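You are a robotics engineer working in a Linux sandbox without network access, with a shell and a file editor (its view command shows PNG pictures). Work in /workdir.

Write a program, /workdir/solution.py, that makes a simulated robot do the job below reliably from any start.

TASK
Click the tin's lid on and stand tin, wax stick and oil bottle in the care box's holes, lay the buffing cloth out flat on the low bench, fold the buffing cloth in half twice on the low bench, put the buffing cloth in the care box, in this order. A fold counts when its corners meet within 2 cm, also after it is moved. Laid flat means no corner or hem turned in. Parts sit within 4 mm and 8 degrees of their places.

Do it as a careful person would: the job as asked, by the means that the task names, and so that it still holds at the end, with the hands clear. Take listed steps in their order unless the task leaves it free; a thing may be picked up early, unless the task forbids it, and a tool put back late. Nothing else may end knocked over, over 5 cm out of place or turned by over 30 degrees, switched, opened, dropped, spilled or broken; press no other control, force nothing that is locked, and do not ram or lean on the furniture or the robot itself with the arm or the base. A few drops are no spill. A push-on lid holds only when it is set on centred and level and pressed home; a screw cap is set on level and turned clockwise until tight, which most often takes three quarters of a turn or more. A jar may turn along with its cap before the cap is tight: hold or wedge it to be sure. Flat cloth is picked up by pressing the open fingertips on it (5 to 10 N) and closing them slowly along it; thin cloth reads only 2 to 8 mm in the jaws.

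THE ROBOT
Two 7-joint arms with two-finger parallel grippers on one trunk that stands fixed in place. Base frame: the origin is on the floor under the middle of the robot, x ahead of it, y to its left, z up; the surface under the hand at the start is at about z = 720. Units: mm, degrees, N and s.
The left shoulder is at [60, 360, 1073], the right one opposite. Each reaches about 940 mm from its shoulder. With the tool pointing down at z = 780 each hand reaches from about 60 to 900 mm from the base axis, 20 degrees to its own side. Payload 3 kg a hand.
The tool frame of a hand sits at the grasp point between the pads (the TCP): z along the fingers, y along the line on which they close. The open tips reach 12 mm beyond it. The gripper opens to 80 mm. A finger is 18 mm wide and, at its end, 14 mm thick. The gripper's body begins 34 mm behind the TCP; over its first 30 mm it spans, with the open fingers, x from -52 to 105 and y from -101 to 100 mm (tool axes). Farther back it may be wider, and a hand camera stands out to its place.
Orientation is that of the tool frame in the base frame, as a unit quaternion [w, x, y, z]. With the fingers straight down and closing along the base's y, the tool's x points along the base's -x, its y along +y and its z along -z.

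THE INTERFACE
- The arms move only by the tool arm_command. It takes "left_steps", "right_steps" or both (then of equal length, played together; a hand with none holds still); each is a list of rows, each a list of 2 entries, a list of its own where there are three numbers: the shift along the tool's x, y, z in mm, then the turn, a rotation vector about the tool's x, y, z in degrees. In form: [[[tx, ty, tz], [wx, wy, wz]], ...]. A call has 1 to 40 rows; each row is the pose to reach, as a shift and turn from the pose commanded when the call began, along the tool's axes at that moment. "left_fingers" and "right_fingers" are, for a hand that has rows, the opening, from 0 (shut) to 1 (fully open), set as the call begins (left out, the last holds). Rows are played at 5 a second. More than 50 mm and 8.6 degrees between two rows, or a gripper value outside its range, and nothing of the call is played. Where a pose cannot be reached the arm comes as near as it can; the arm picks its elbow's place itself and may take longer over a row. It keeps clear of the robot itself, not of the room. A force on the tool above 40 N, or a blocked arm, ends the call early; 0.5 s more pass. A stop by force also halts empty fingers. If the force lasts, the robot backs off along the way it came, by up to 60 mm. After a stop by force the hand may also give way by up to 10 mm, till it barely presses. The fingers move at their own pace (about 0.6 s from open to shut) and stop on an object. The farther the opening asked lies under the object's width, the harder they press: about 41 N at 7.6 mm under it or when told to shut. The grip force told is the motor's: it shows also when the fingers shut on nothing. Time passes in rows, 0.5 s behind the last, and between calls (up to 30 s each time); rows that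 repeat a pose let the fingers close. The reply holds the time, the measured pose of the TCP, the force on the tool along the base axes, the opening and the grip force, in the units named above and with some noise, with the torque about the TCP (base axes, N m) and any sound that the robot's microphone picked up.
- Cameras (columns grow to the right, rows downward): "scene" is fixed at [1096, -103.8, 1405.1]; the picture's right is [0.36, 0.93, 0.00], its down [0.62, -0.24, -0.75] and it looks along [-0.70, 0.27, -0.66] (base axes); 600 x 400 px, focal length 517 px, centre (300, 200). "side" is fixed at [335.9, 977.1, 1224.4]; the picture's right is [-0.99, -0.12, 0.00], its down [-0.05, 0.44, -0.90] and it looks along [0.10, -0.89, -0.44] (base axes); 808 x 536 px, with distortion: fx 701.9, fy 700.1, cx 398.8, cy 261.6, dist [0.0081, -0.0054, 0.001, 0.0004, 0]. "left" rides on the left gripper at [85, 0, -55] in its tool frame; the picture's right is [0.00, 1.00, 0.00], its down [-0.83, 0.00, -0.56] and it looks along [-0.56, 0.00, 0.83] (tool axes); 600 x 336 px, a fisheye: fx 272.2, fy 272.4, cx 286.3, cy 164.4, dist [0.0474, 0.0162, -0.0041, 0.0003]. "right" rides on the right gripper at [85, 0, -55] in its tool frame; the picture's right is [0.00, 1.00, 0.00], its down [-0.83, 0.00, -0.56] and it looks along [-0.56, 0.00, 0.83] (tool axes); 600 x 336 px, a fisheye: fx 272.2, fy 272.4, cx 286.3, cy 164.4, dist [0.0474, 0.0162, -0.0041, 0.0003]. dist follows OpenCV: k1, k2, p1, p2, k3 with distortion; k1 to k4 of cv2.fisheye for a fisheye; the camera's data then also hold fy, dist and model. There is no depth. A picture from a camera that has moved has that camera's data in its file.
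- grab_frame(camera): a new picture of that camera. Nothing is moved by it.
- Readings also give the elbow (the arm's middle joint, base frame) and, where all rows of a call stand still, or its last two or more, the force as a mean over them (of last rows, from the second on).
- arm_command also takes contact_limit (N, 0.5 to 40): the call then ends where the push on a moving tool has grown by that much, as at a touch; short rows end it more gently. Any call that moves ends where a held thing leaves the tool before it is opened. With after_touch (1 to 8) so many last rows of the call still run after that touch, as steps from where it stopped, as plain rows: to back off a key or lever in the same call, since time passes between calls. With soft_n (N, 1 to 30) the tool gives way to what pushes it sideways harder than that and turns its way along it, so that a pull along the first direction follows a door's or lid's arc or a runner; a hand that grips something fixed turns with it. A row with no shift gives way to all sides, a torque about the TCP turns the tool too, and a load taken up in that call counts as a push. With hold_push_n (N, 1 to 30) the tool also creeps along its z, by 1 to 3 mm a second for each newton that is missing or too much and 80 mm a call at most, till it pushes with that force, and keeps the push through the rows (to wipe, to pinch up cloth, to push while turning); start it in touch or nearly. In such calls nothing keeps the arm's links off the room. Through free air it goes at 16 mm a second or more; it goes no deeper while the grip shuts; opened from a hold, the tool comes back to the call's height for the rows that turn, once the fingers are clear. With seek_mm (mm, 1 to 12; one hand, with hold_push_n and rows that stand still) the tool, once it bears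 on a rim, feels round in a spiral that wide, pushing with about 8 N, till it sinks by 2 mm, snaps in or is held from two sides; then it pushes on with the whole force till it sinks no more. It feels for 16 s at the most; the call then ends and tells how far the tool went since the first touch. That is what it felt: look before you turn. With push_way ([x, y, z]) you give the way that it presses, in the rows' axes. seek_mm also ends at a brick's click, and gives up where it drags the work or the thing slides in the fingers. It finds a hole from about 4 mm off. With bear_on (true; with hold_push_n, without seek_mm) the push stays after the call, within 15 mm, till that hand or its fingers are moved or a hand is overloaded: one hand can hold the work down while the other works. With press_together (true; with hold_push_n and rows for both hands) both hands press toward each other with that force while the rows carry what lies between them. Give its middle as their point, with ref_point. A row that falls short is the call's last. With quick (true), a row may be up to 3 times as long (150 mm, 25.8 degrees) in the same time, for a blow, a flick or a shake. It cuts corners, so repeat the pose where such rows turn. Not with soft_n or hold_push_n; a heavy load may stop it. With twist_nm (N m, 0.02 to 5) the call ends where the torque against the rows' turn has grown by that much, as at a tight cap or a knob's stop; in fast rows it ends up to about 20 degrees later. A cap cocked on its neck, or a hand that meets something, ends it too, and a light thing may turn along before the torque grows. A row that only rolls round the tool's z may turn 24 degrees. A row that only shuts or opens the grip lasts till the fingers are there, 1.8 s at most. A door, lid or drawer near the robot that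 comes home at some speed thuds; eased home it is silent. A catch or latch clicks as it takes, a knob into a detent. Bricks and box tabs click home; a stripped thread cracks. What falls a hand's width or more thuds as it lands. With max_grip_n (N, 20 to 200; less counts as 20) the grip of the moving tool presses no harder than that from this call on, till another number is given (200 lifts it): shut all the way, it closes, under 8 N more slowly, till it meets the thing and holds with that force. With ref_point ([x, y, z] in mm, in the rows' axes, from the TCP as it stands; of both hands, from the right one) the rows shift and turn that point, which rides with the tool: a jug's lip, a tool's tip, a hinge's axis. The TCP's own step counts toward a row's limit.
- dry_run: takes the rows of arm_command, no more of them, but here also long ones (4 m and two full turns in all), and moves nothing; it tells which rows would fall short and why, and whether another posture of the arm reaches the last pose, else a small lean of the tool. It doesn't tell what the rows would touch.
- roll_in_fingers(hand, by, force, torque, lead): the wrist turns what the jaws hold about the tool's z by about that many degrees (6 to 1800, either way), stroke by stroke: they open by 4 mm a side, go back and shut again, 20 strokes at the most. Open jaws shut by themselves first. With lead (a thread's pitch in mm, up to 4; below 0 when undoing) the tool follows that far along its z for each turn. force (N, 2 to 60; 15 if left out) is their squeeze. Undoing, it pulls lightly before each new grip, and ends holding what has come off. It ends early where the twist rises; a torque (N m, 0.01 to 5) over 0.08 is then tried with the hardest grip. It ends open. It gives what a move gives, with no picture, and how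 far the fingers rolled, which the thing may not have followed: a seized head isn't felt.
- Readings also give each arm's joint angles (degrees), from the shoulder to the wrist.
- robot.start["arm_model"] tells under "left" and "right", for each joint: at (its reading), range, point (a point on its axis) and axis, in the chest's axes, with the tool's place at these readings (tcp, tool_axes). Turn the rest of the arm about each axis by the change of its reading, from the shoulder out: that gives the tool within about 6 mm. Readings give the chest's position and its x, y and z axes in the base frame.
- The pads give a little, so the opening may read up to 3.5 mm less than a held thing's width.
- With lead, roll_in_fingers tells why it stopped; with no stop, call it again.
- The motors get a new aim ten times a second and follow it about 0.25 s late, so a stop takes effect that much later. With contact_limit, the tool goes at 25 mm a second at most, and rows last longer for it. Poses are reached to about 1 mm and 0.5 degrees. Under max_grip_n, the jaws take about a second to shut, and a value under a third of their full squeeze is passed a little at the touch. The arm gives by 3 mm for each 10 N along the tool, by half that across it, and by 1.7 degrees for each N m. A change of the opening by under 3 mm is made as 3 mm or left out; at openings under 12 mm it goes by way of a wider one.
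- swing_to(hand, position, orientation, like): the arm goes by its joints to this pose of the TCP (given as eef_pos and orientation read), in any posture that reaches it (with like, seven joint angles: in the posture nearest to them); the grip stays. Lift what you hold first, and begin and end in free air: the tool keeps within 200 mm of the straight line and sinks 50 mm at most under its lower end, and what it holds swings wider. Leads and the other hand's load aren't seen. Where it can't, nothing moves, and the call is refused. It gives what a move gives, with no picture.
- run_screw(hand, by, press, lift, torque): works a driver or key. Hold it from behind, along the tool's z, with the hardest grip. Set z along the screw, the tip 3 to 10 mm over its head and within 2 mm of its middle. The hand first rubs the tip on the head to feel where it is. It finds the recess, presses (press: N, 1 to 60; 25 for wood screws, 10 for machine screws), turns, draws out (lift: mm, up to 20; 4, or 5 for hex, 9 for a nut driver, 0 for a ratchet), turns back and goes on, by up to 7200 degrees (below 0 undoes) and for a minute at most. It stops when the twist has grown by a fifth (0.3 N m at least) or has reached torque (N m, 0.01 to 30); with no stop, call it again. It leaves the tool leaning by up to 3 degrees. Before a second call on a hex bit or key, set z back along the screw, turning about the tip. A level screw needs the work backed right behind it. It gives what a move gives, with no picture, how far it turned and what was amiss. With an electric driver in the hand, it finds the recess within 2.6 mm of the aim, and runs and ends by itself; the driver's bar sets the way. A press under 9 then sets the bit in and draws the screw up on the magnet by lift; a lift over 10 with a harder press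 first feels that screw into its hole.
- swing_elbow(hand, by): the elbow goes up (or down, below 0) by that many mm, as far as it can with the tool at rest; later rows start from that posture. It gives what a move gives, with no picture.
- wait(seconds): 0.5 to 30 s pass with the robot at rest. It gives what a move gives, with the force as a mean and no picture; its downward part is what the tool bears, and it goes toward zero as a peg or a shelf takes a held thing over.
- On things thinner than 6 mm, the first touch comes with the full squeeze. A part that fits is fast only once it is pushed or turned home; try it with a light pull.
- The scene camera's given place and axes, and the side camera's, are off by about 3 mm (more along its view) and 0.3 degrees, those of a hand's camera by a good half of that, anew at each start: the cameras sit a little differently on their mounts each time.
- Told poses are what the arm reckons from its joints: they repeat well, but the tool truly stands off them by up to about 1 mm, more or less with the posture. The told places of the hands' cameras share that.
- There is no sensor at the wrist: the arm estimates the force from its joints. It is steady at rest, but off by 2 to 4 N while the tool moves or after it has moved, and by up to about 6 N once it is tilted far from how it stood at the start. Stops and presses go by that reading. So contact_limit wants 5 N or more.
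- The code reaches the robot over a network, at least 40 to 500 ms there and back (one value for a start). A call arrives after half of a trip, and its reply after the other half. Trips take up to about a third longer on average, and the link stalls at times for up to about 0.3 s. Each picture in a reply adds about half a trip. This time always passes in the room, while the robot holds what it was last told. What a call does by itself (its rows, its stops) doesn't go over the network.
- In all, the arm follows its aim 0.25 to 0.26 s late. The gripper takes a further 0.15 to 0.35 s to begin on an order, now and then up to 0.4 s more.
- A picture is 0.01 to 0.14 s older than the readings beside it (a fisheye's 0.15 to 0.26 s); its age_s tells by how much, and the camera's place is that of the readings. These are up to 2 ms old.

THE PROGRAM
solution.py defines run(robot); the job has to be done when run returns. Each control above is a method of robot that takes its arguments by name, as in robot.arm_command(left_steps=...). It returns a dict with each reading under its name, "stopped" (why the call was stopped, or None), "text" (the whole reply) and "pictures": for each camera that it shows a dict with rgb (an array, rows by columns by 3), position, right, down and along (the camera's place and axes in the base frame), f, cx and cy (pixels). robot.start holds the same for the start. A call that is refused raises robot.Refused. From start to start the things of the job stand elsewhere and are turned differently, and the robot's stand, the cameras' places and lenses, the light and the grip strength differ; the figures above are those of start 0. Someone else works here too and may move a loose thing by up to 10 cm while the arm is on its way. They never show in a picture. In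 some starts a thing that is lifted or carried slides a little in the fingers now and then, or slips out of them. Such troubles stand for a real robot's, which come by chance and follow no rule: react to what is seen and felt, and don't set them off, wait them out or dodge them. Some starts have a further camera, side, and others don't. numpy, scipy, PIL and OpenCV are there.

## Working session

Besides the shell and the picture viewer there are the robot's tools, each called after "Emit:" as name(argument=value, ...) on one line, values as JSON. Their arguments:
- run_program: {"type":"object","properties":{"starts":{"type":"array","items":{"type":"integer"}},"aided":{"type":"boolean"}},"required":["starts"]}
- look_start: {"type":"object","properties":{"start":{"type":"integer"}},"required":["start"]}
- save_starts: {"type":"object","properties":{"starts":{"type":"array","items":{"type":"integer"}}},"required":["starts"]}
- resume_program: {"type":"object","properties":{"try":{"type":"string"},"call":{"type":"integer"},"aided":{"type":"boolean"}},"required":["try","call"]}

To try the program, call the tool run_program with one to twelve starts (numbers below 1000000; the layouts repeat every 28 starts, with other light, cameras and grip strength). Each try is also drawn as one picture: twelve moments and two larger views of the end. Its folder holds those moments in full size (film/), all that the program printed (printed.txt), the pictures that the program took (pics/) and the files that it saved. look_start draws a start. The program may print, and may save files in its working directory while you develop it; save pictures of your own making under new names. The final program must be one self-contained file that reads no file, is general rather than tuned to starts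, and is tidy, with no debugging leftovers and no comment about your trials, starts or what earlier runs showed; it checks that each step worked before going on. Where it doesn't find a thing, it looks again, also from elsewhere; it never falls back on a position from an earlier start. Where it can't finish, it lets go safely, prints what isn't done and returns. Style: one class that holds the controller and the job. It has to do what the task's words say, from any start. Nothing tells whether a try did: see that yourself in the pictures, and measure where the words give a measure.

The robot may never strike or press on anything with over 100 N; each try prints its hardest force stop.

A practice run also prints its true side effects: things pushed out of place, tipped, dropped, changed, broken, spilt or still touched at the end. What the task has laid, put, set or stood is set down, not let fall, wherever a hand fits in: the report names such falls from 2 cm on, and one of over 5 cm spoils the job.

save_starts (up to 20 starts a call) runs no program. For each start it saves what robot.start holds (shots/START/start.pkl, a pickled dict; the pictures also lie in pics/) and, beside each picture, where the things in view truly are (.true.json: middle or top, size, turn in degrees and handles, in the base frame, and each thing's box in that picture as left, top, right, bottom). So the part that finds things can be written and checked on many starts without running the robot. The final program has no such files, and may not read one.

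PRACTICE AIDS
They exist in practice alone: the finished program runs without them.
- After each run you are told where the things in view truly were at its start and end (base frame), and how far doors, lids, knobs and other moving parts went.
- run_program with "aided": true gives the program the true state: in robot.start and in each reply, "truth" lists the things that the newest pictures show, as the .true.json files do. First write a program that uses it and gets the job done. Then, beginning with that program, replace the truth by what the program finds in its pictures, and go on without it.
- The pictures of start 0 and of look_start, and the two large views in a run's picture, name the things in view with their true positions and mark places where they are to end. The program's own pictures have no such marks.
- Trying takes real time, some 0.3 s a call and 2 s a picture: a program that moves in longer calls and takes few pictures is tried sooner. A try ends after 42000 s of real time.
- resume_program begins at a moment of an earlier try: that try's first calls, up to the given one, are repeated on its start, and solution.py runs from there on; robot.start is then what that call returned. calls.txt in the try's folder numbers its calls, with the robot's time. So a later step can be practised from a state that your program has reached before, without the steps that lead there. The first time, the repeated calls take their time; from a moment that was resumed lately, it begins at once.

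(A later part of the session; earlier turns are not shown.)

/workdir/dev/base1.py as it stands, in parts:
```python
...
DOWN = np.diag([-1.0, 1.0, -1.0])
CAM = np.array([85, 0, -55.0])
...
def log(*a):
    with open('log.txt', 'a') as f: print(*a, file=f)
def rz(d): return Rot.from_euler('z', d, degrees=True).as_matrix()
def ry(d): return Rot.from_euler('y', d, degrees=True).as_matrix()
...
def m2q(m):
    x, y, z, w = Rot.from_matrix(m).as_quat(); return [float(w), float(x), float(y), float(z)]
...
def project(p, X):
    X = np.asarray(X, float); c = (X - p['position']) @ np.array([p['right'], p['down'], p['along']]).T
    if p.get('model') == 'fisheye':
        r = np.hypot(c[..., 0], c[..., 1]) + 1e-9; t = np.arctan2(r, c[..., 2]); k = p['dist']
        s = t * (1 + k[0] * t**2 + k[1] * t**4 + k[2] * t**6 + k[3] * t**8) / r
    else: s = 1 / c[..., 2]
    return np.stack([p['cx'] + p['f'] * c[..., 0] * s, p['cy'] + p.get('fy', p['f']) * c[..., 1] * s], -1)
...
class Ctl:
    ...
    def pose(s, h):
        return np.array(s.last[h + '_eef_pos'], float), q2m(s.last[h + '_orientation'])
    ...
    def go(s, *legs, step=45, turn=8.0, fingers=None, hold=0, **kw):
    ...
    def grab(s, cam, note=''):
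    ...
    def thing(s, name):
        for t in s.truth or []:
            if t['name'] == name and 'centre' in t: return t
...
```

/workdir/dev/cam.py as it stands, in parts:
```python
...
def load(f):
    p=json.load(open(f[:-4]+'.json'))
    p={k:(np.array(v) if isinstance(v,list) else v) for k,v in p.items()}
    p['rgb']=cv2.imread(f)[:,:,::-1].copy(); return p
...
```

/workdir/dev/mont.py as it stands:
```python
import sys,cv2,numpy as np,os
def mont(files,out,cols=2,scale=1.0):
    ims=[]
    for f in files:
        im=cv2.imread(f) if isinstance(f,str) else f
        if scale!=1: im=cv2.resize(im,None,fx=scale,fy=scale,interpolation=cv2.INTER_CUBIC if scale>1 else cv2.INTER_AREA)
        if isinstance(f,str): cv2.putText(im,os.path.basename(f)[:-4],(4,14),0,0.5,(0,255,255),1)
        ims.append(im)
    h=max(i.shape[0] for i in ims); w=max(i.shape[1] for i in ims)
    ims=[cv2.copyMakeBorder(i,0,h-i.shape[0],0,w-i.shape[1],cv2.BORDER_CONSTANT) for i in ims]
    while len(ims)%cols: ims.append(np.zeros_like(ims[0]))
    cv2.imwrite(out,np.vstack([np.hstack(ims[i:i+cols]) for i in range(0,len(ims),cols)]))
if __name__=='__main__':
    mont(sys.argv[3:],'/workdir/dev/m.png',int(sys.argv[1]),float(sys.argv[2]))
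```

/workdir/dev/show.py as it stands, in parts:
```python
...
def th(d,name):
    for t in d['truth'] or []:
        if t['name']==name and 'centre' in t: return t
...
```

View /workdir/dev/m.png

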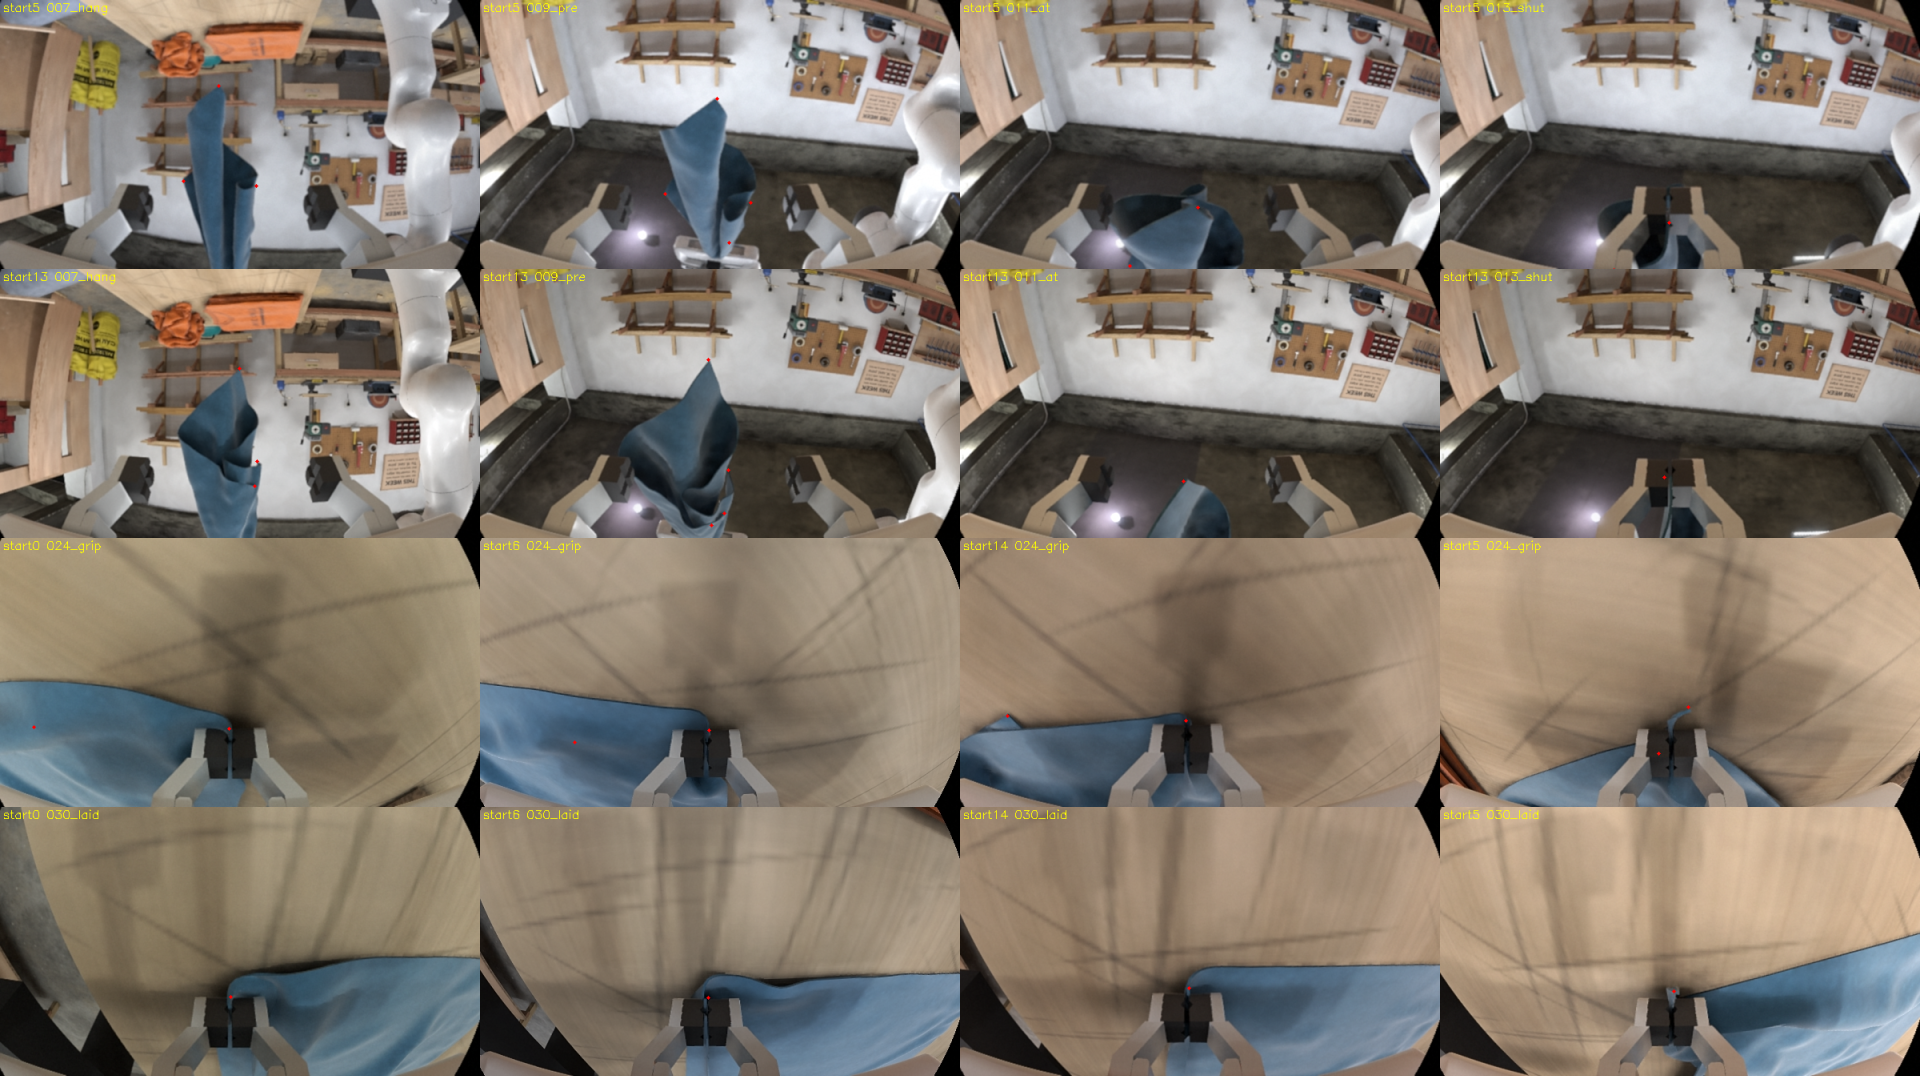

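```bash
cd /workdir; sed -n 8,32p runs/006_start7/log.txt | cut -c1-150; sed -n '/#21/,/#29/p' runs/006_start1/log.txt | cut -c1-150; cat runs/006_start7/calls.txt | sed -n 5,9p
```

```text
  #6 l t=13.8 rt=48 n=19 at [ 480.  341. 1400.] err [-0.1  0.8 -0.2] 0.2 F [1.0, -0.2, -0.6] op 1.9 g 44.9 J [-28, -16, 23, 85, 7, 110, -94]  
  #6 r t=13.8 rt=48 n=19 at [ 430.   40. 1130.] err [-0.4  0.2  0.2] 0.1 F [-0.9, 3.7, -2.5] op 80.0 g 0.1 J [95, -24, -45, 142, 56, 14, -85]  
  #7 grab right hang
    cloth [[471, 337, 1349], [485, 334, 1161], [455, 303, 998], [500, 302, 1107]] top 1415.0 open 0.08
    cloth [[471, 337, 1349], [485, 334, 1161], [455, 303, 998], [500, 302, 1107]] top 1415.0 open 0.08
  #8 l t=16.4 rt=17 n=7 at [ 480.  340. 1382.] err [-0.4  0.5  0.1] 0.2 F [0.6, 1.0, 0.1] op 1.9 g 44.6 J [-28, -18, 23, 90, 7, 107, -94]  
  #8 r t=16.4 rt=17 n=7 at [436. 195. 994.] err [-0.1  0.4 -0.1] 0.2 F [-0.4, 5.8, 0.8] op 80.0 g 0.1 J [164, -53, -108, 119, 135, 32, -194]  
  #9 grab right pre
    cloth [[472, 337, 1331], [483, 321, 1143], [448, 302, 980], [503, 302, 1090]] top 1397.0 open 0.09
    cloth [[472, 337, 1331], [483, 321, 1143], [448, 302, 980], [503, 302, 1090]] top 1397.0 open 0.09
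  #10 r t=17.5 rt=6 n=4 at [438. 217. 994.] err [-10.7 -88.    0.2] 0.1 F [1.5, 4.6, -1.6] op 80.0 g 0.1 J [164, -68, -102, 112, 137, 22, -209]  
  #11 grab right at
    cloth [[472, 336, 1331], [482, 320, 1143], [451, 299, 980], [502, 300, 1089]] top 1397.0 open 0.08
  #12 r t=19.9 rt=12 n=3 at [438. 217. 994.] err [-10.2 -88.4  -0.2] 0.1 F [0.1, 6.6, 0.7] op 0.0 g 34.3 J [164, -68, -102, 112, 137, 22, -209]  
  #13 grab right shut
    cloth [[472, 336, 1331], [482, 324, 1143], [450, 297, 980], [502, 299, 1089]] top 1397.0 open 0.09
  #14 l t=21.7 rt=12 n=13 at [ 576.  412. 1285.] err [-192.3 -140.1  195.2] 0.2 F [1.0, 0.6, -1.6] op 1.9 g 45.2 J [-30, -6, 23, 94, 2, 92, -98]  
  #14 r t=21.7 rt=12 n=13 at [ 521.  187. 1020.] err [-247.4   -8.2  -70.4] 33.1 F [-0.3, 5.2, -1.8] op 0.0 g 34.6 J [164, -66, -100, 99, 144, 2, -210
  #15 l t=30.4 rt=59 n=68 at [ 689.  526. 1171.] err [-0.  -0.8  0.3] 0.2 F [0.4, -1.3, -0.3] op 1.9 g 45.3 J [-30, 18, 19, 81, -6, 82, -101]  
  #16 l t=36.6 rt=45 n=68 at [ 769.  606. 1090.] err [ 0.6 -0.7 -0.1] 0.2 F [1.5, 0.0, -0.3] op 1.9 g 45.4 J [-28, 43, 16, 53, -11, 85, -105]  
    cloth [[761, 601, 1039], [777, 588, 851], [704, 529, 722], [790, 570, 797]] top 1105.0 open 0.1
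  #17 grab scene sheet
    cloth [[762, 601, 1039], [774, 587, 851], [704, 529, 722], [789, 567, 797]] top 1105.0 open 0.1
  #18 l t=37.7 rt=7 n=17 at [ 761.  601. 1066.] err [337.8   3.3 324.1] 0.0 F [0.1, -0.8, 0.2] op 1.9 g 44.8 J [-29, 39, 16, 63, -10, 79, -105]  
  #18 r t=37.7 rt=7 n=17 at [ 520.  187. 1019.] err [ 96.9  -8.  276.8] 65.7 F [-0.6, 6.0, 0.3] op 0.0 g 34.6 J [164, -66, -100, 99, 143, 3, -210]  
  #21 l t=45.9 rt=45 n=19 at [581. 470. 740.] err [-0.4 -0.3  0. ] 0.2 F [0.8, -1.7, 1.1] op 34.0 g 0.1 J [-37, 38, 21, 125, -35, 23, -120]  
  #22 l t=47.4 rt=14 n=4 at [581. 471. 735.] err [-0.3  0.  -5.1] 0.1 F [0.8, -1.0, 3.7] op 34.0 g 0.1 J [-37, 38, 20, 125, -36, 22, -120]  
  #23 l t=49.4 rt=23 n=2 at [581. 471. 735.] err [-0.1  0.2  0.9] 0.1 F [-0.1, -0.3, 7.0] op 0.0 g 31.8 J [-37, 38, 20, 125, -36, 22, -120]  
  #24 grab left grip
    cloth [[388, 681, 755], [611, 458, 721], [381, 234, 735], [576, 466, 720]] top 759.0 open 0.43
  #25 l t=51.0 rt=15 n=3 at [561. 460. 852.] err [-0.5 -0.5 -0.1] 0.2 F [0.7, -3.6, 0.6] op 0.0 g 32.2 J [-48, 19, 35, 135, -22, 31, -129]  
  #25 r t=51.0 rt=15 n=3 at [402. 245. 862.] err [ 0.2  0.1 -0.1] 0.3 F [-0.4, 0.1, -1.3] op 1.9 g 41.0 J [90, 42, -33, 101, 49, 38, -62]  
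  #26 l t=54.0 rt=25 n=11 at [ 726.  525. 1091.] err [-0.6  0.   0.6] 0.3 F [-0.3, -1.1, -0.6] op 0.0 g 32.4 J [-37, 27, 30, 81, -14, 75, -96]  
  #26 r t=54.0 rt=25 n=11 at [ 727.  245. 1090.] err [ 0.3  0.1 -0.5] 0.2 F [-0.8, 1.0, -1.2] op 1.9 g 41.1 J [55, 58, -31, 48, 63, 43, -52]  
  #27 l t=56.8 rt=22 n=11 at [ 726.  580. 1090.] err [-0.6  0.2 -0.4] 0.3 F [0.0, -4.0, 3.1] op 0.0 g 31.5 J [-39, 31, 28, 76, -14, 77, -101]  
    cloth [[642, 395, 724], [808, 273, 807], [723, 240, 1078], [785, 263, 823]] top 1116.0 open 0.11
  #28 grab scene sheet
    cloth [[642, 395, 723], [803, 270, 806], [723, 240, 1078], [781, 261, 822]] top 1116.0 open 0.11
  #29 l t=61.1 rt=28 n=17 at [381. 571. 742.] err [-0.5 -1.  -0.5] 0.3 F [-1.3, -0.7, 1.2] op 0.0 g 31.8 J [-46, 24, 5, 153, -34, 4, -98]  
5 9.3 s arm_command
6 13.8 s arm_command
7 13.9 s grab_frame
8 16.4 s arm_command
9 16.6 s grab_frame
```

```bash
cd /workdir
cat > dev/t4.py <<'E'
def cam_dir(c_az, lean_az=0, lean=0):
    return rz(lean_az) @ ry(-lean) @ rz(-lean_az) @ rz(c_az - 180) @ DOWN
def view(c, h, target, dist, c_az, pitch, note):
    R = rz(c_az - 180) @ ry(pitch) @ DOWN
    along = R @ np.array([-0.5616, 0, 0.8275])
    c.go({h: (np.array(target) - dist * along - R @ CAM, R)}, hold=1)
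    return c.grab(h, note)
def run(robot):
    c = Ctl(robot)
    box = np.array(c.thing('care box')['centre']); P = {k: np.array(c.thing(k)['centre']) for k in ('polish tin', 'polish lid', 'wax stick', 'oil bottle')}
    t = time.time()
    r = robot.swing_to(hand='right', position=[400, -350, 1050], orientation=m2q(DOWN), like=[0, 0, 0, 130, 0, 50, 0]); c.last = r; c.cmd['right'] = c.pose('right')
    log(time.time() - t, r['text'])
    view(c, 'left', box + [30, 130, -20], 400, 180, 34, 'over')
    view(c, 'left', box + [0, 200, -20], 300, 180, 0, 'obl')
    view(c, 'left', box + [-30, 200, -20], 300, 180, 62, 'obl')
    view(c, 'left', box + [-30, 200, -20], 300, 90, 0, 'obl')
    view(c, 'left', box + [20, 113, 0], 230, 180, 34, 'holes')
    view(c, 'left', box + [0, 113, 0], 210, 90, 34, 'holes')
    for k, p in P.items():
        n = k.split()[1]
        view(c, 'left', p, 210, 90, 25, n)
        view(c, 'left', p, 210, 200, 25, n)
    log(robot.dry_run(left_steps=[[[0, 0, 100], [0, 0, 0]], [[-600, 0, 0], [0, 0, 0]]]))
E
cat dev/base1.py dev/t4.py > solution.py
```

```text
(no output)
```

Emit:
run_program(starts=[2,3,4,7,19,20,22,23], aided=true)

```text
start 2: the program ran to its end; ended at 59 s after 30 calls; force stops 0; side effects: none; picture: runs/007_start2/film.png
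truly, at the start (base frame, mm): polish tin middle [387.0, 305.0, 747.0], turned 119.0 degrees; wax stick middle [545.0, 238.0, 768.0], turned -82.0 degrees; oil bottle middle [600.0, 238.0, 783.0], turned -90.0 degrees; polish lid middle [488.0, 238.0, 743.0], turned -90.0 degrees; buffing cloth middle [499.0, 516.0, 742.0], its own corners [[466.0, 628.0, 721.0], [497.0, 487.0, 721.0], [589.0, 458.0, 774.0], [418.0, 545.0, 721.0]], 18% lying open; low bench top [633.0, 440.0, 720.0], turned -90.0 degrees; care box top [500.0, -19.0, 743.0], turned -90.0 degrees; care box middle [500.0, 20.0, 757.0], turned -90.0 degrees; care kit board middle [500.0, 70.0, 735.0], turned -90.0 degrees
truly, at the end (base frame, mm): polish tin middle [387.0, 305.0, 747.0], turned 119.0 degrees; wax stick middle [545.0, 238.0, 768.0], turned -82.0 degrees; oil bottle middle [600.0, 238.0, 783.0], turned -90.0 degrees; polish lid middle [488.0, 238.0, 743.0], turned -90.0 degrees; buffing cloth middle [499.0, 516.0, 742.0], its own corners [[466.0, 628.0, 721.0], [497.0, 487.0, 721.0], [589.0, 458.0, 774.0], [418.0, 545.0, 721.0]], 18% lying open; low bench top [633.0, 440.0, 720.0], turned -90.0 degrees; care box top [500.0, -19.0, 743.0], turned -90.0 degrees; care kit board middle [500.0, 70.0, 735.0], turned -90.0 degrees; care box middle [500.0, 20.0, 757.0], turned -90.0 degrees

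start 3: the program ran to its end; ended at 51 s after 30 calls; force stops 0; side effects: none; picture: runs/007_start3/film.png
truly, at the start (base frame, mm): polish tin middle [410.0, 188.0, 754.0], turned -90.0 degrees; wax stick middle [322.0, 234.0, 730.0], turned 25.0 degrees; oil bottle middle [600.0, 188.0, 783.0], turned -90.0 degrees; polish lid middle [488.0, 188.0, 743.0], turned -90.0 degrees; buffing cloth middle [558.0, 426.0, 739.0], its own corners [[560.0, 554.0, 735.0], [554.0, 419.0, 721.0], [558.0, 301.0, 721.0], [495.0, 477.0, 721.0]], 27% lying open; low bench top [632.0, 390.0, 720.0], turned -90.0 degrees; care box top [500.0, -69.0, 743.0], turned -90.0 degrees; care box middle [500.0, -30.0, 757.0], turned -90.0 degrees; care kit board middle [500.0, 20.0, 735.0], turned -90.0 degrees
truly, at the end (base frame, mm): polish tin middle [410.0, 188.0, 754.0], turned -90.0 degrees; wax stick middle [322.0, 234.0, 730.0], turned 25.0 degrees; oil bottle middle [600.0, 188.0, 783.0], turned -90.0 degrees; polish lid middle [488.0, 188.0, 743.0], turned -90.0 degrees; buffing cloth middle [558.0, 426.0, 739.0], its own corners [[560.0, 554.0, 735.0], [554.0, 419.0, 721.0], [558.0, 301.0, 721.0], [495.0, 477.0, 721.0]], 27% lying open; low bench top [632.0, 390.0, 720.0], turned -90.0 degrees; care box top [500.0, -69.0, 743.0], turned -90.0 degrees; care kit board middle [500.0, 20.0, 735.0], turned -90.0 degrees; care box middle [500.0, -30.0, 757.0], turned -90.0 degrees

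start 4: the program ran to its end; ended at 47 s after 30 calls; force stops 0; side effects: none; picture: runs/007_start4/film.png
truly, at the start (base frame, mm): polish tin middle [343.0, 223.0, 746.0], turned 2.0 degrees; wax stick middle [495.0, 138.0, 768.0], turned -82.0 degrees; oil bottle middle [550.0, 138.0, 783.0], turned -90.0 degrees; polish lid middle [438.0, 138.0, 743.0], turned -90.0 degrees; buffing cloth middle [469.0, 338.0, 743.0], its own corners [[430.0, 453.0, 723.0], [473.0, 330.0, 721.0], [519.0, 229.0, 721.0], [374.0, 350.0, 722.0]], 25% lying open; low bench top [583.0, 340.0, 720.0], turned -90.0 degrees; care box top [450.0, -119.0, 743.0], turned -90.0 degrees; care box middle [450.0, -80.0, 757.0], turned -90.0 degrees; care kit board middle [450.0, -30.0, 735.0], turned -90.0 degrees
truly, at the end (base frame, mm): polish tin middle [343.0, 223.0, 746.0], turned 2.0 degrees; wax stick middle [495.0, 138.0, 768.0], turned -82.0 degrees; oil bottle middle [550.0, 138.0, 783.0], turned -90.0 degrees; polish lid middle [438.0, 138.0, 743.0], turned -90.0 degrees; buffing cloth middle [469.0, 338.0, 743.0], its own corners [[430.0, 453.0, 723.0], [473.0, 330.0, 721.0], [519.0, 229.0, 721.0], [374.0, 350.0, 722.0]], 25% lying open; low bench top [583.0, 340.0, 720.0], turned -90.0 degrees; care box top [450.0, -119.0, 743.0], turned -90.0 degrees; care kit board middle [450.0, -30.0, 735.0], turned -90.0 degrees; care box middle [450.0, -80.0, 757.0], turned -90.0 degrees

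start 7: the program ran to its end; ended at 50 s after 30 calls; force stops 0; side effects: none; picture: runs/007_start7/film.png
truly, at the start (base frame, mm): polish tin middle [398.0, 155.0, 747.0], turned 7.0 degrees; wax stick middle [419.0, 90.0, 768.0], turned -20.0 degrees; oil bottle middle [600.0, 88.0, 783.0], turned -90.0 degrees; polish lid middle [488.0, 88.0, 743.0], turned -90.0 degrees; buffing cloth middle [583.0, 351.0, 745.0], its own corners [[543.0, 446.0, 721.0], [597.0, 345.0, 721.0], [693.0, 234.0, 721.0], [533.0, 332.0, 735.0]], 17% lying open; low bench top [633.0, 290.0, 720.0], turned -90.0 degrees; care box top [500.0, -169.0, 743.0], turned -90.0 degrees; care box middle [500.0, -130.0, 757.0], turned -90.0 degrees; care kit board middle [500.0, -80.0, 735.0], turned -90.0 degrees
truly, at the end (base frame, mm): polish tin middle [398.0, 155.0, 747.0], turned 7.0 degrees; wax stick middle [419.0, 90.0, 768.0], turned -20.0 degrees; oil bottle middle [600.0, 88.0, 783.0], turned -90.0 degrees; polish lid middle [488.0, 88.0, 743.0], turned -90.0 degrees; buffing cloth middle [583.0, 351.0, 745.0], its own corners [[543.0, 446.0, 721.0], [597.0, 345.0, 721.0], [693.0, 234.0, 721.0], [533.0, 332.0, 735.0]], 17% lying open; low bench top [633.0, 290.0, 720.0], turned -90.0 degrees; care box top [500.0, -169.0, 743.0], turned -90.0 degrees; care kit board middle [500.0, -80.0, 735.0], turned -90.0 degrees; care box middle [500.0, -130.0, 757.0], turned -90.0 degrees

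start 19: the program ran to its end; ended at 53 s after 30 calls; force stops 0; side effects: none; picture: runs/007_start19/film.png
truly, at the start (base frame, mm): polish tin middle [299.0, 132.0, 747.0], turned -172.0 degrees; wax stick middle [495.0, 88.0, 768.0], turned -82.0 degrees; oil bottle middle [550.0, 88.0, 783.0], turned -90.0 degrees; polish lid middle [438.0, 88.0, 743.0], turned -90.0 degrees; buffing cloth middle [525.0, 334.0, 744.0], its own corners [[477.0, 438.0, 726.0], [525.0, 327.0, 721.0], [554.0, 222.0, 721.0], [426.0, 328.0, 721.0]], 23% lying open; low bench top [582.0, 290.0, 720.0], turned -90.0 degrees; care box top [450.0, -169.0, 743.0], turned -90.0 degrees; care box middle [450.0, -130.0, 757.0], turned -90.0 degrees; care kit board middle [450.0, -80.0, 735.0], turned -90.0 degrees; folded orange t-shirt middle [470.0, 761.0, 749.0], turned -89.0 degrees; folded orange t-shirt middle [476.0, 753.0, 729.0], turned -91.0 degrees
truly, at the end (base frame, mm): polish tin middle [299.0, 132.0, 747.0], turned -172.0 degrees; wax stick middle [495.0, 88.0, 768.0], turned -82.0 degrees; oil bottle middle [550.0, 88.0, 783.0], turned -90.0 degrees; polish lid middle [438.0, 88.0, 743.0], turned -90.0 degrees; buffing cloth middle [525.0, 334.0, 744.0], its own corners [[477.0, 438.0, 726.0], [525.0, 327.0, 721.0], [554.0, 222.0, 721.0], [426.0, 328.0, 721.0]], 23% lying open; low bench top [582.0, 290.0, 720.0], turned -90.0 degrees; care box top [450.0, -169.0, 743.0], turned -90.0 degrees; care kit board middle [450.0, -80.0, 735.0], turned -90.0 degrees; care box middle [450.0, -130.0, 757.0], turned -90.0 degrees

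start 20: the program ran to its end; ended at 56 s after 30 calls; force stops 0; side effects: none; picture: runs/007_start20/film.png
truly, at the start (base frame, mm): polish tin middle [410.0, 188.0, 754.0], turned -90.0 degrees; wax stick middle [320.0, 192.0, 730.0], turned -139.0 degrees; oil bottle middle [600.0, 188.0, 783.0], turned -90.0 degrees; polish lid middle [488.0, 188.0, 743.0], turned -90.0 degrees; buffing cloth middle [559.0, 348.0, 743.0], its own corners [[529.0, 470.0, 727.0], [572.0, 334.0, 721.0], [631.0, 250.0, 766.0], [504.0, 351.0, 721.0]], 19% lying open; low bench top [633.0, 390.0, 720.0], turned -90.0 degrees; care box top [500.0, -69.0, 743.0], turned -90.0 degrees; care box middle [500.0, -30.0, 757.0], turned -90.0 degrees; care kit board middle [500.0, 20.0, 735.0], turned -90.0 degrees
truly, at the end (base frame, mm): polish tin middle [410.0, 188.0, 754.0], turned -90.0 degrees; wax stick middle [320.0, 192.0, 730.0], turned -139.0 degrees; oil bottle middle [600.0, 188.0, 783.0], turned -90.0 degrees; polish lid middle [488.0, 188.0, 743.0], turned -90.0 degrees; buffing cloth middle [559.0, 348.0, 743.0], its own corners [[529.0, 470.0, 727.0], [572.0, 334.0, 721.0], [631.0, 250.0, 766.0], [504.0, 351.0, 721.0]], 19% lying open; low bench top [633.0, 390.0, 720.0], turned -90.0 degrees; care box top [500.0, -69.0, 743.0], turned -90.0 degrees; care kit board middle [500.0, 20.0, 735.0], turned -90.0 degrees; care box middle [500.0, -30.0, 757.0], turned -90.0 degrees

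start 22: the program ran to its end; ended at 53 s after 30 calls; force stops 0; side effects: none; picture: runs/007_start22/film.png
truly, at the start (base frame, mm): polish tin middle [300.0, 46.0, 748.0], turned -30.0 degrees; wax stick middle [495.0, 38.0, 768.0], turned -82.0 degrees; oil bottle middle [550.0, 38.0, 783.0], turned -90.0 degrees; polish lid middle [438.0, 38.0, 743.0], turned -90.0 degrees; buffing cloth middle [521.0, 255.0, 736.0], its own corners [[509.0, 401.0, 723.0], [531.0, 249.0, 721.0], [625.0, 105.0, 721.0], [460.0, 233.0, 722.0]], 29% lying open; low bench top [582.0, 240.0, 720.0], turned -90.0 degrees; care box top [450.0, -219.0, 743.0], turned -90.0 degrees; care box middle [450.0, -180.0, 757.0], turned -90.0 degrees; care kit board middle [450.0, -130.0, 735.0], turned -90.0 degrees
truly, at the end (base frame, mm): polish tin middle [300.0, 46.0, 748.0], turned -30.0 degrees; wax stick middle [495.0, 38.0, 768.0], turned -82.0 degrees; oil bottle middle [550.0, 38.0, 783.0], turned -90.0 degrees; polish lid middle [438.0, 38.0, 743.0], turned -90.0 degrees; buffing cloth middle [521.0, 255.0, 736.0], its own corners [[509.0, 401.0, 723.0], [531.0, 249.0, 721.0], [625.0, 105.0, 721.0], [460.0, 233.0, 722.0]], 29% lying open; low bench top [582.0, 240.0, 720.0], turned -90.0 degrees; care box top [450.0, -219.0, 743.0], turned -90.0 degrees; care kit board middle [450.0, -130.0, 735.0], turned -90.0 degrees; care box middle [450.0, -180.0, 757.0], turned -90.0 degrees

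start 23: the program ran to its end; ended at 55 s after 30 calls; force stops 0; side effects: none; picture: runs/007_start23/film.png
truly, at the start (base frame, mm): polish tin middle [283.0, 206.0, 746.0], turned 63.0 degrees; wax stick middle [495.0, 138.0, 768.0], turned -82.0 degrees; oil bottle middle [550.0, 138.0, 783.0], turned -90.0 degrees; polish lid middle [438.0, 138.0, 743.0], turned -90.0 degrees; buffing cloth middle [525.0, 361.0, 740.0], its own corners [[498.0, 438.0, 721.0], [536.0, 347.0, 721.0], [567.0, 214.0, 721.0], [465.0, 430.0, 721.0]], 24% lying open; low bench top [582.0, 340.0, 720.0], turned -90.0 degrees; care box top [450.0, -119.0, 743.0], turned -90.0 degrees; care box middle [450.0, -80.0, 757.0], turned -90.0 degrees; care kit board middle [450.0, -30.0, 735.0], turned -90.0 degrees
truly, at the end (base frame, mm): polish tin middle [283.0, 206.0, 746.0], turned 63.0 degrees; wax stick middle [495.0, 138.0, 768.0], turned -82.0 degrees; oil bottle middle [550.0, 138.0, 783.0], turned -90.0 degrees; polish lid middle [438.0, 138.0, 743.0], turned -90.0 degrees; buffing cloth middle [525.0, 361.0, 740.0], its own corners [[498.0, 438.0, 721.0], [536.0, 347.0, 721.0], [567.0, 214.0, 721.0], [465.0, 430.0, 721.0]], 24% lying open; low bench top [582.0, 340.0, 720.0], turned -90.0 degrees; care box top [450.0, -119.0, 743.0], turned -90.0 degrees; care kit board middle [450.0, -30.0, 735.0], turned -90.0 degrees; care box middle [450.0, -80.0, 757.0], turned -90.0 degrees
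```

```bash
cd /workdir; head -3 runs/007_start3/log.txt | cut -c1-200; tail -1 runs/007_start3/log.txt | cut -c1-900; cat > dev/crop.py <<'E'
import sys,pickle,glob,os; sys.path.insert(0,'/workdir/dev')
import numpy as np,cv2
from base1 import project
from mont import mont
from show import th
N={'tin':'polish tin','lid':'polish lid','stick':'wax stick','bottle':'oil bottle'}
def crop(f,name,h=62,sc=2.0):
    d=pickle.load(open(f,'rb')); u=project(d['pic'],np.array(th(d,N[name])['centre']))
    o=cv2.getRectSubPix(d['pic']['rgb'][:,:,::-1].copy(),(2*h,2*h),(float(u[0]),float(u[1])))
    o=cv2.resize(o,None,fx=sc,fy=sc,interpolation=cv2.INTER_CUBIC)
    cv2.putText(o,f.split('/')[-2][9:]+' '+os.path.basename(f)[1:-4],(3,14),0,0.5,(0,255,255),1); return o
if __name__=='__main__':
    ims=[]
    for s in (2,4,7,19,22,23):
        ims+=[crop(f,'tin') for f in sorted(glob.glob(f'runs/007_start{s}/*_tin.pkl'))]
    for s in (2,3,20,7):
        ims+=[crop(f,'stick') for f in sorted(glob.glob(f'runs/007_start{s}/*_stick.pkl'))]
    for s in (2,19):
        ims+=[crop(f,'lid') for f in sorted(glob.glob(f'runs/007_start{s}/*_lid.pkl'))]
        ims+=[crop(f,'bottle') for f in sorted(glob.glob(f'runs/007_start{s}/*_bottle.pkl'))]
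    mont(ims,'/workdir/dev/m.png',7)
E
python3 dev/crop.py
```

```text
6.191049575805664 clock: 2.4
left_eef_pos: [356.6, 461.7, 1075.0]
left_orientation: [-0.001, 0.0, 1.0, 0.0]
{'stopped': None, 'text': 'left hand would fall short: row 2 (row 2: the arm is stretched; short by 399.0 mm and 0.0 degrees; no clear posture reaches the last pose from here)', 'left hand would fall short': 'row 2 (row 2: the arm is stretched; short by 399.0 mm and 0.0 degrees; no clear posture reaches the last pose from here)', 'truth': [{'name': 'polish tin', 'centre': [410.0, 188.0, 754.0], 'size': [52.0, 52.0, 34.0], 'yaw': -90.0, 'tilt': 0, 'foot_top_z': [737.0, 771.0]}, {'name': 'wax stick', 'centre': [322.0, 234.0, 730.0], 'size': [20.0, 20.0, 62.0], 'yaw': 25.0, 'tilt': 90, 'foot_top_z': [720.0, 740.0]}, {'name': 'oil bottle', 'centre': [600.0, 188.0, 783.0], 'size': [36.0, 36.0, 92.0], 'yaw': -90.0, 'tilt': 0, 'foot_top_z': [737.0, 829.0]}, {'name': 'polish lid', 'centre': [488.0, 188.0, 743.0], 'size': [55.0, 55.0, 12.0], 'yaw': -90.0, 'tilt': 0, 'foot_top_z': [737.0, 749.0]},
```

View /workdir/dev/m.png

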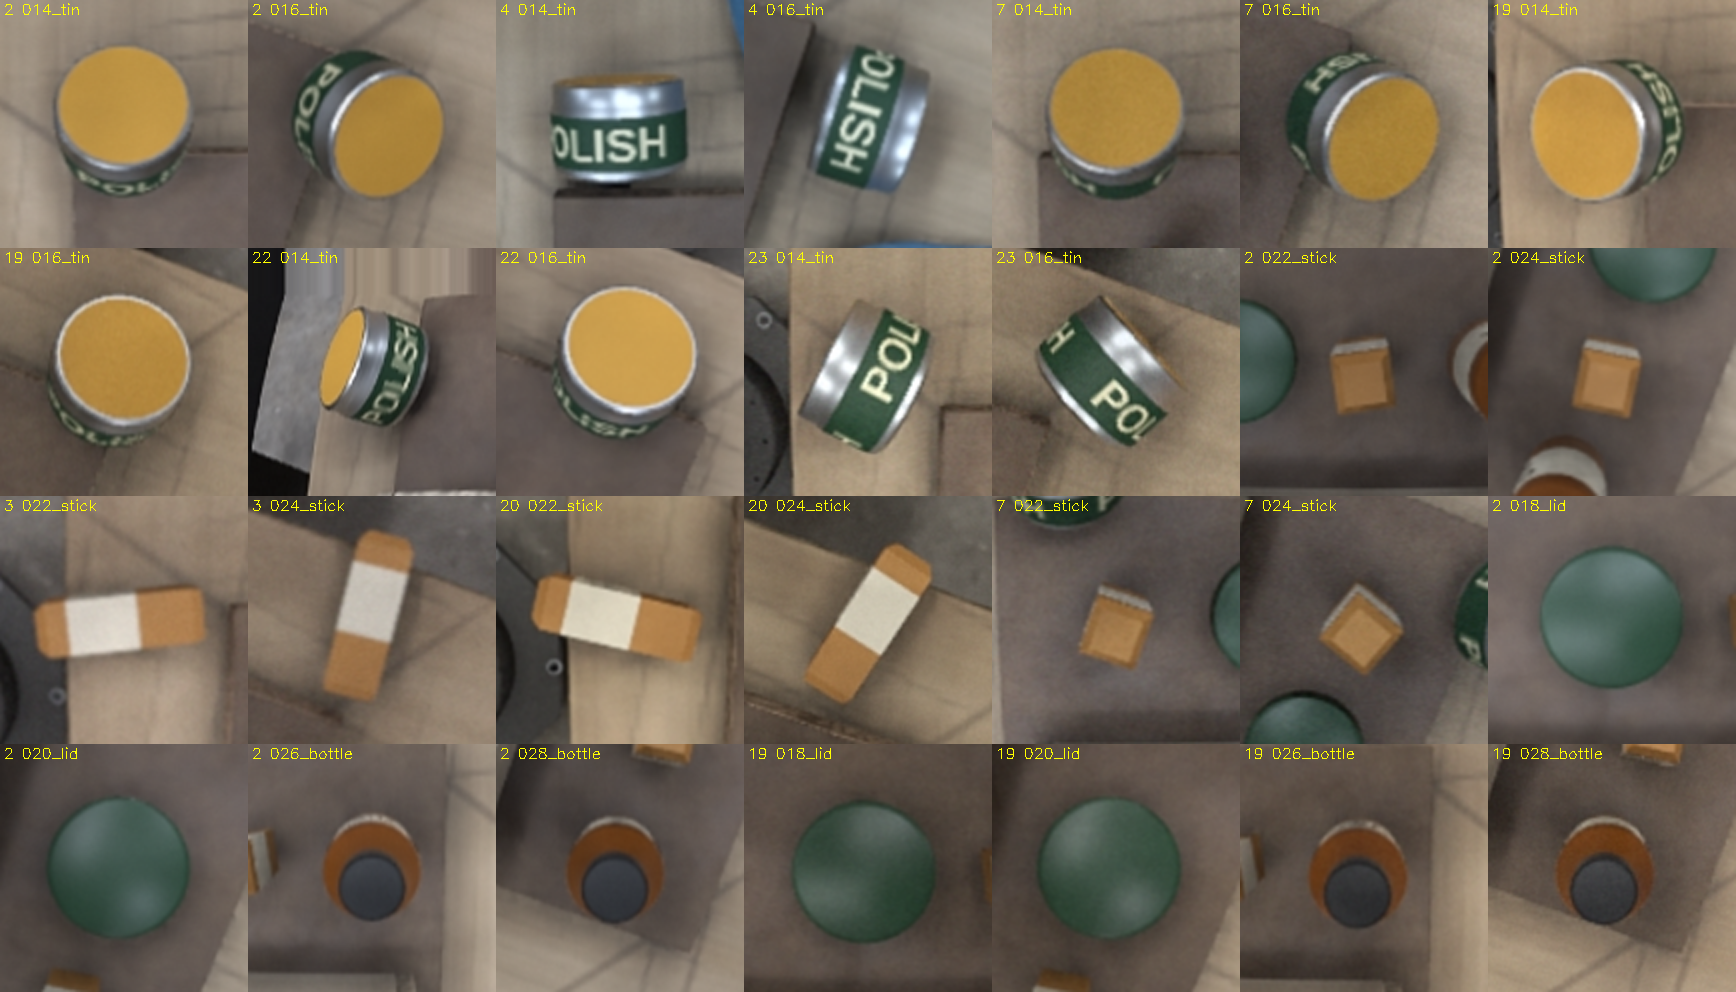

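```bash
cd /workdir; ls dev runs; wc -l dev/*.py
```

```text
dev:
base0.py
base1.py
cam.py
crop.py
f3.py
fake.py
k2.py
kin.py
m.png
mont.py
scene_0.png
scene_1.png
scene_2.png
show.py
summ.py
t1.py
t2.py
t3.py
t4.py
tmp

runs:
003_start4
004_start0
005_start0
005_start5
005_start6
006_start0
006_start1
006_start10
006_start11
006_start13
006_start14
006_start4
006_start5
006_start6
006_start7
007_start19
007_start2
007_start20
007_start22
007_start23
007_start3
007_start4
007_start7
   69 dev/base0.py
  116 dev/base1.py
   17 dev/cam.py
   21 dev/crop.py
    9 dev/f3.py
   36 dev/fake.py
   17 dev/k2.py
   58 dev/kin.py
   14 dev/mont.py
   23 dev/show.py
   22 dev/summ.py
   18 dev/t1.py
   20 dev/t2.py
   56 dev/t3.py
   24 dev/t4.py
  520 total
```

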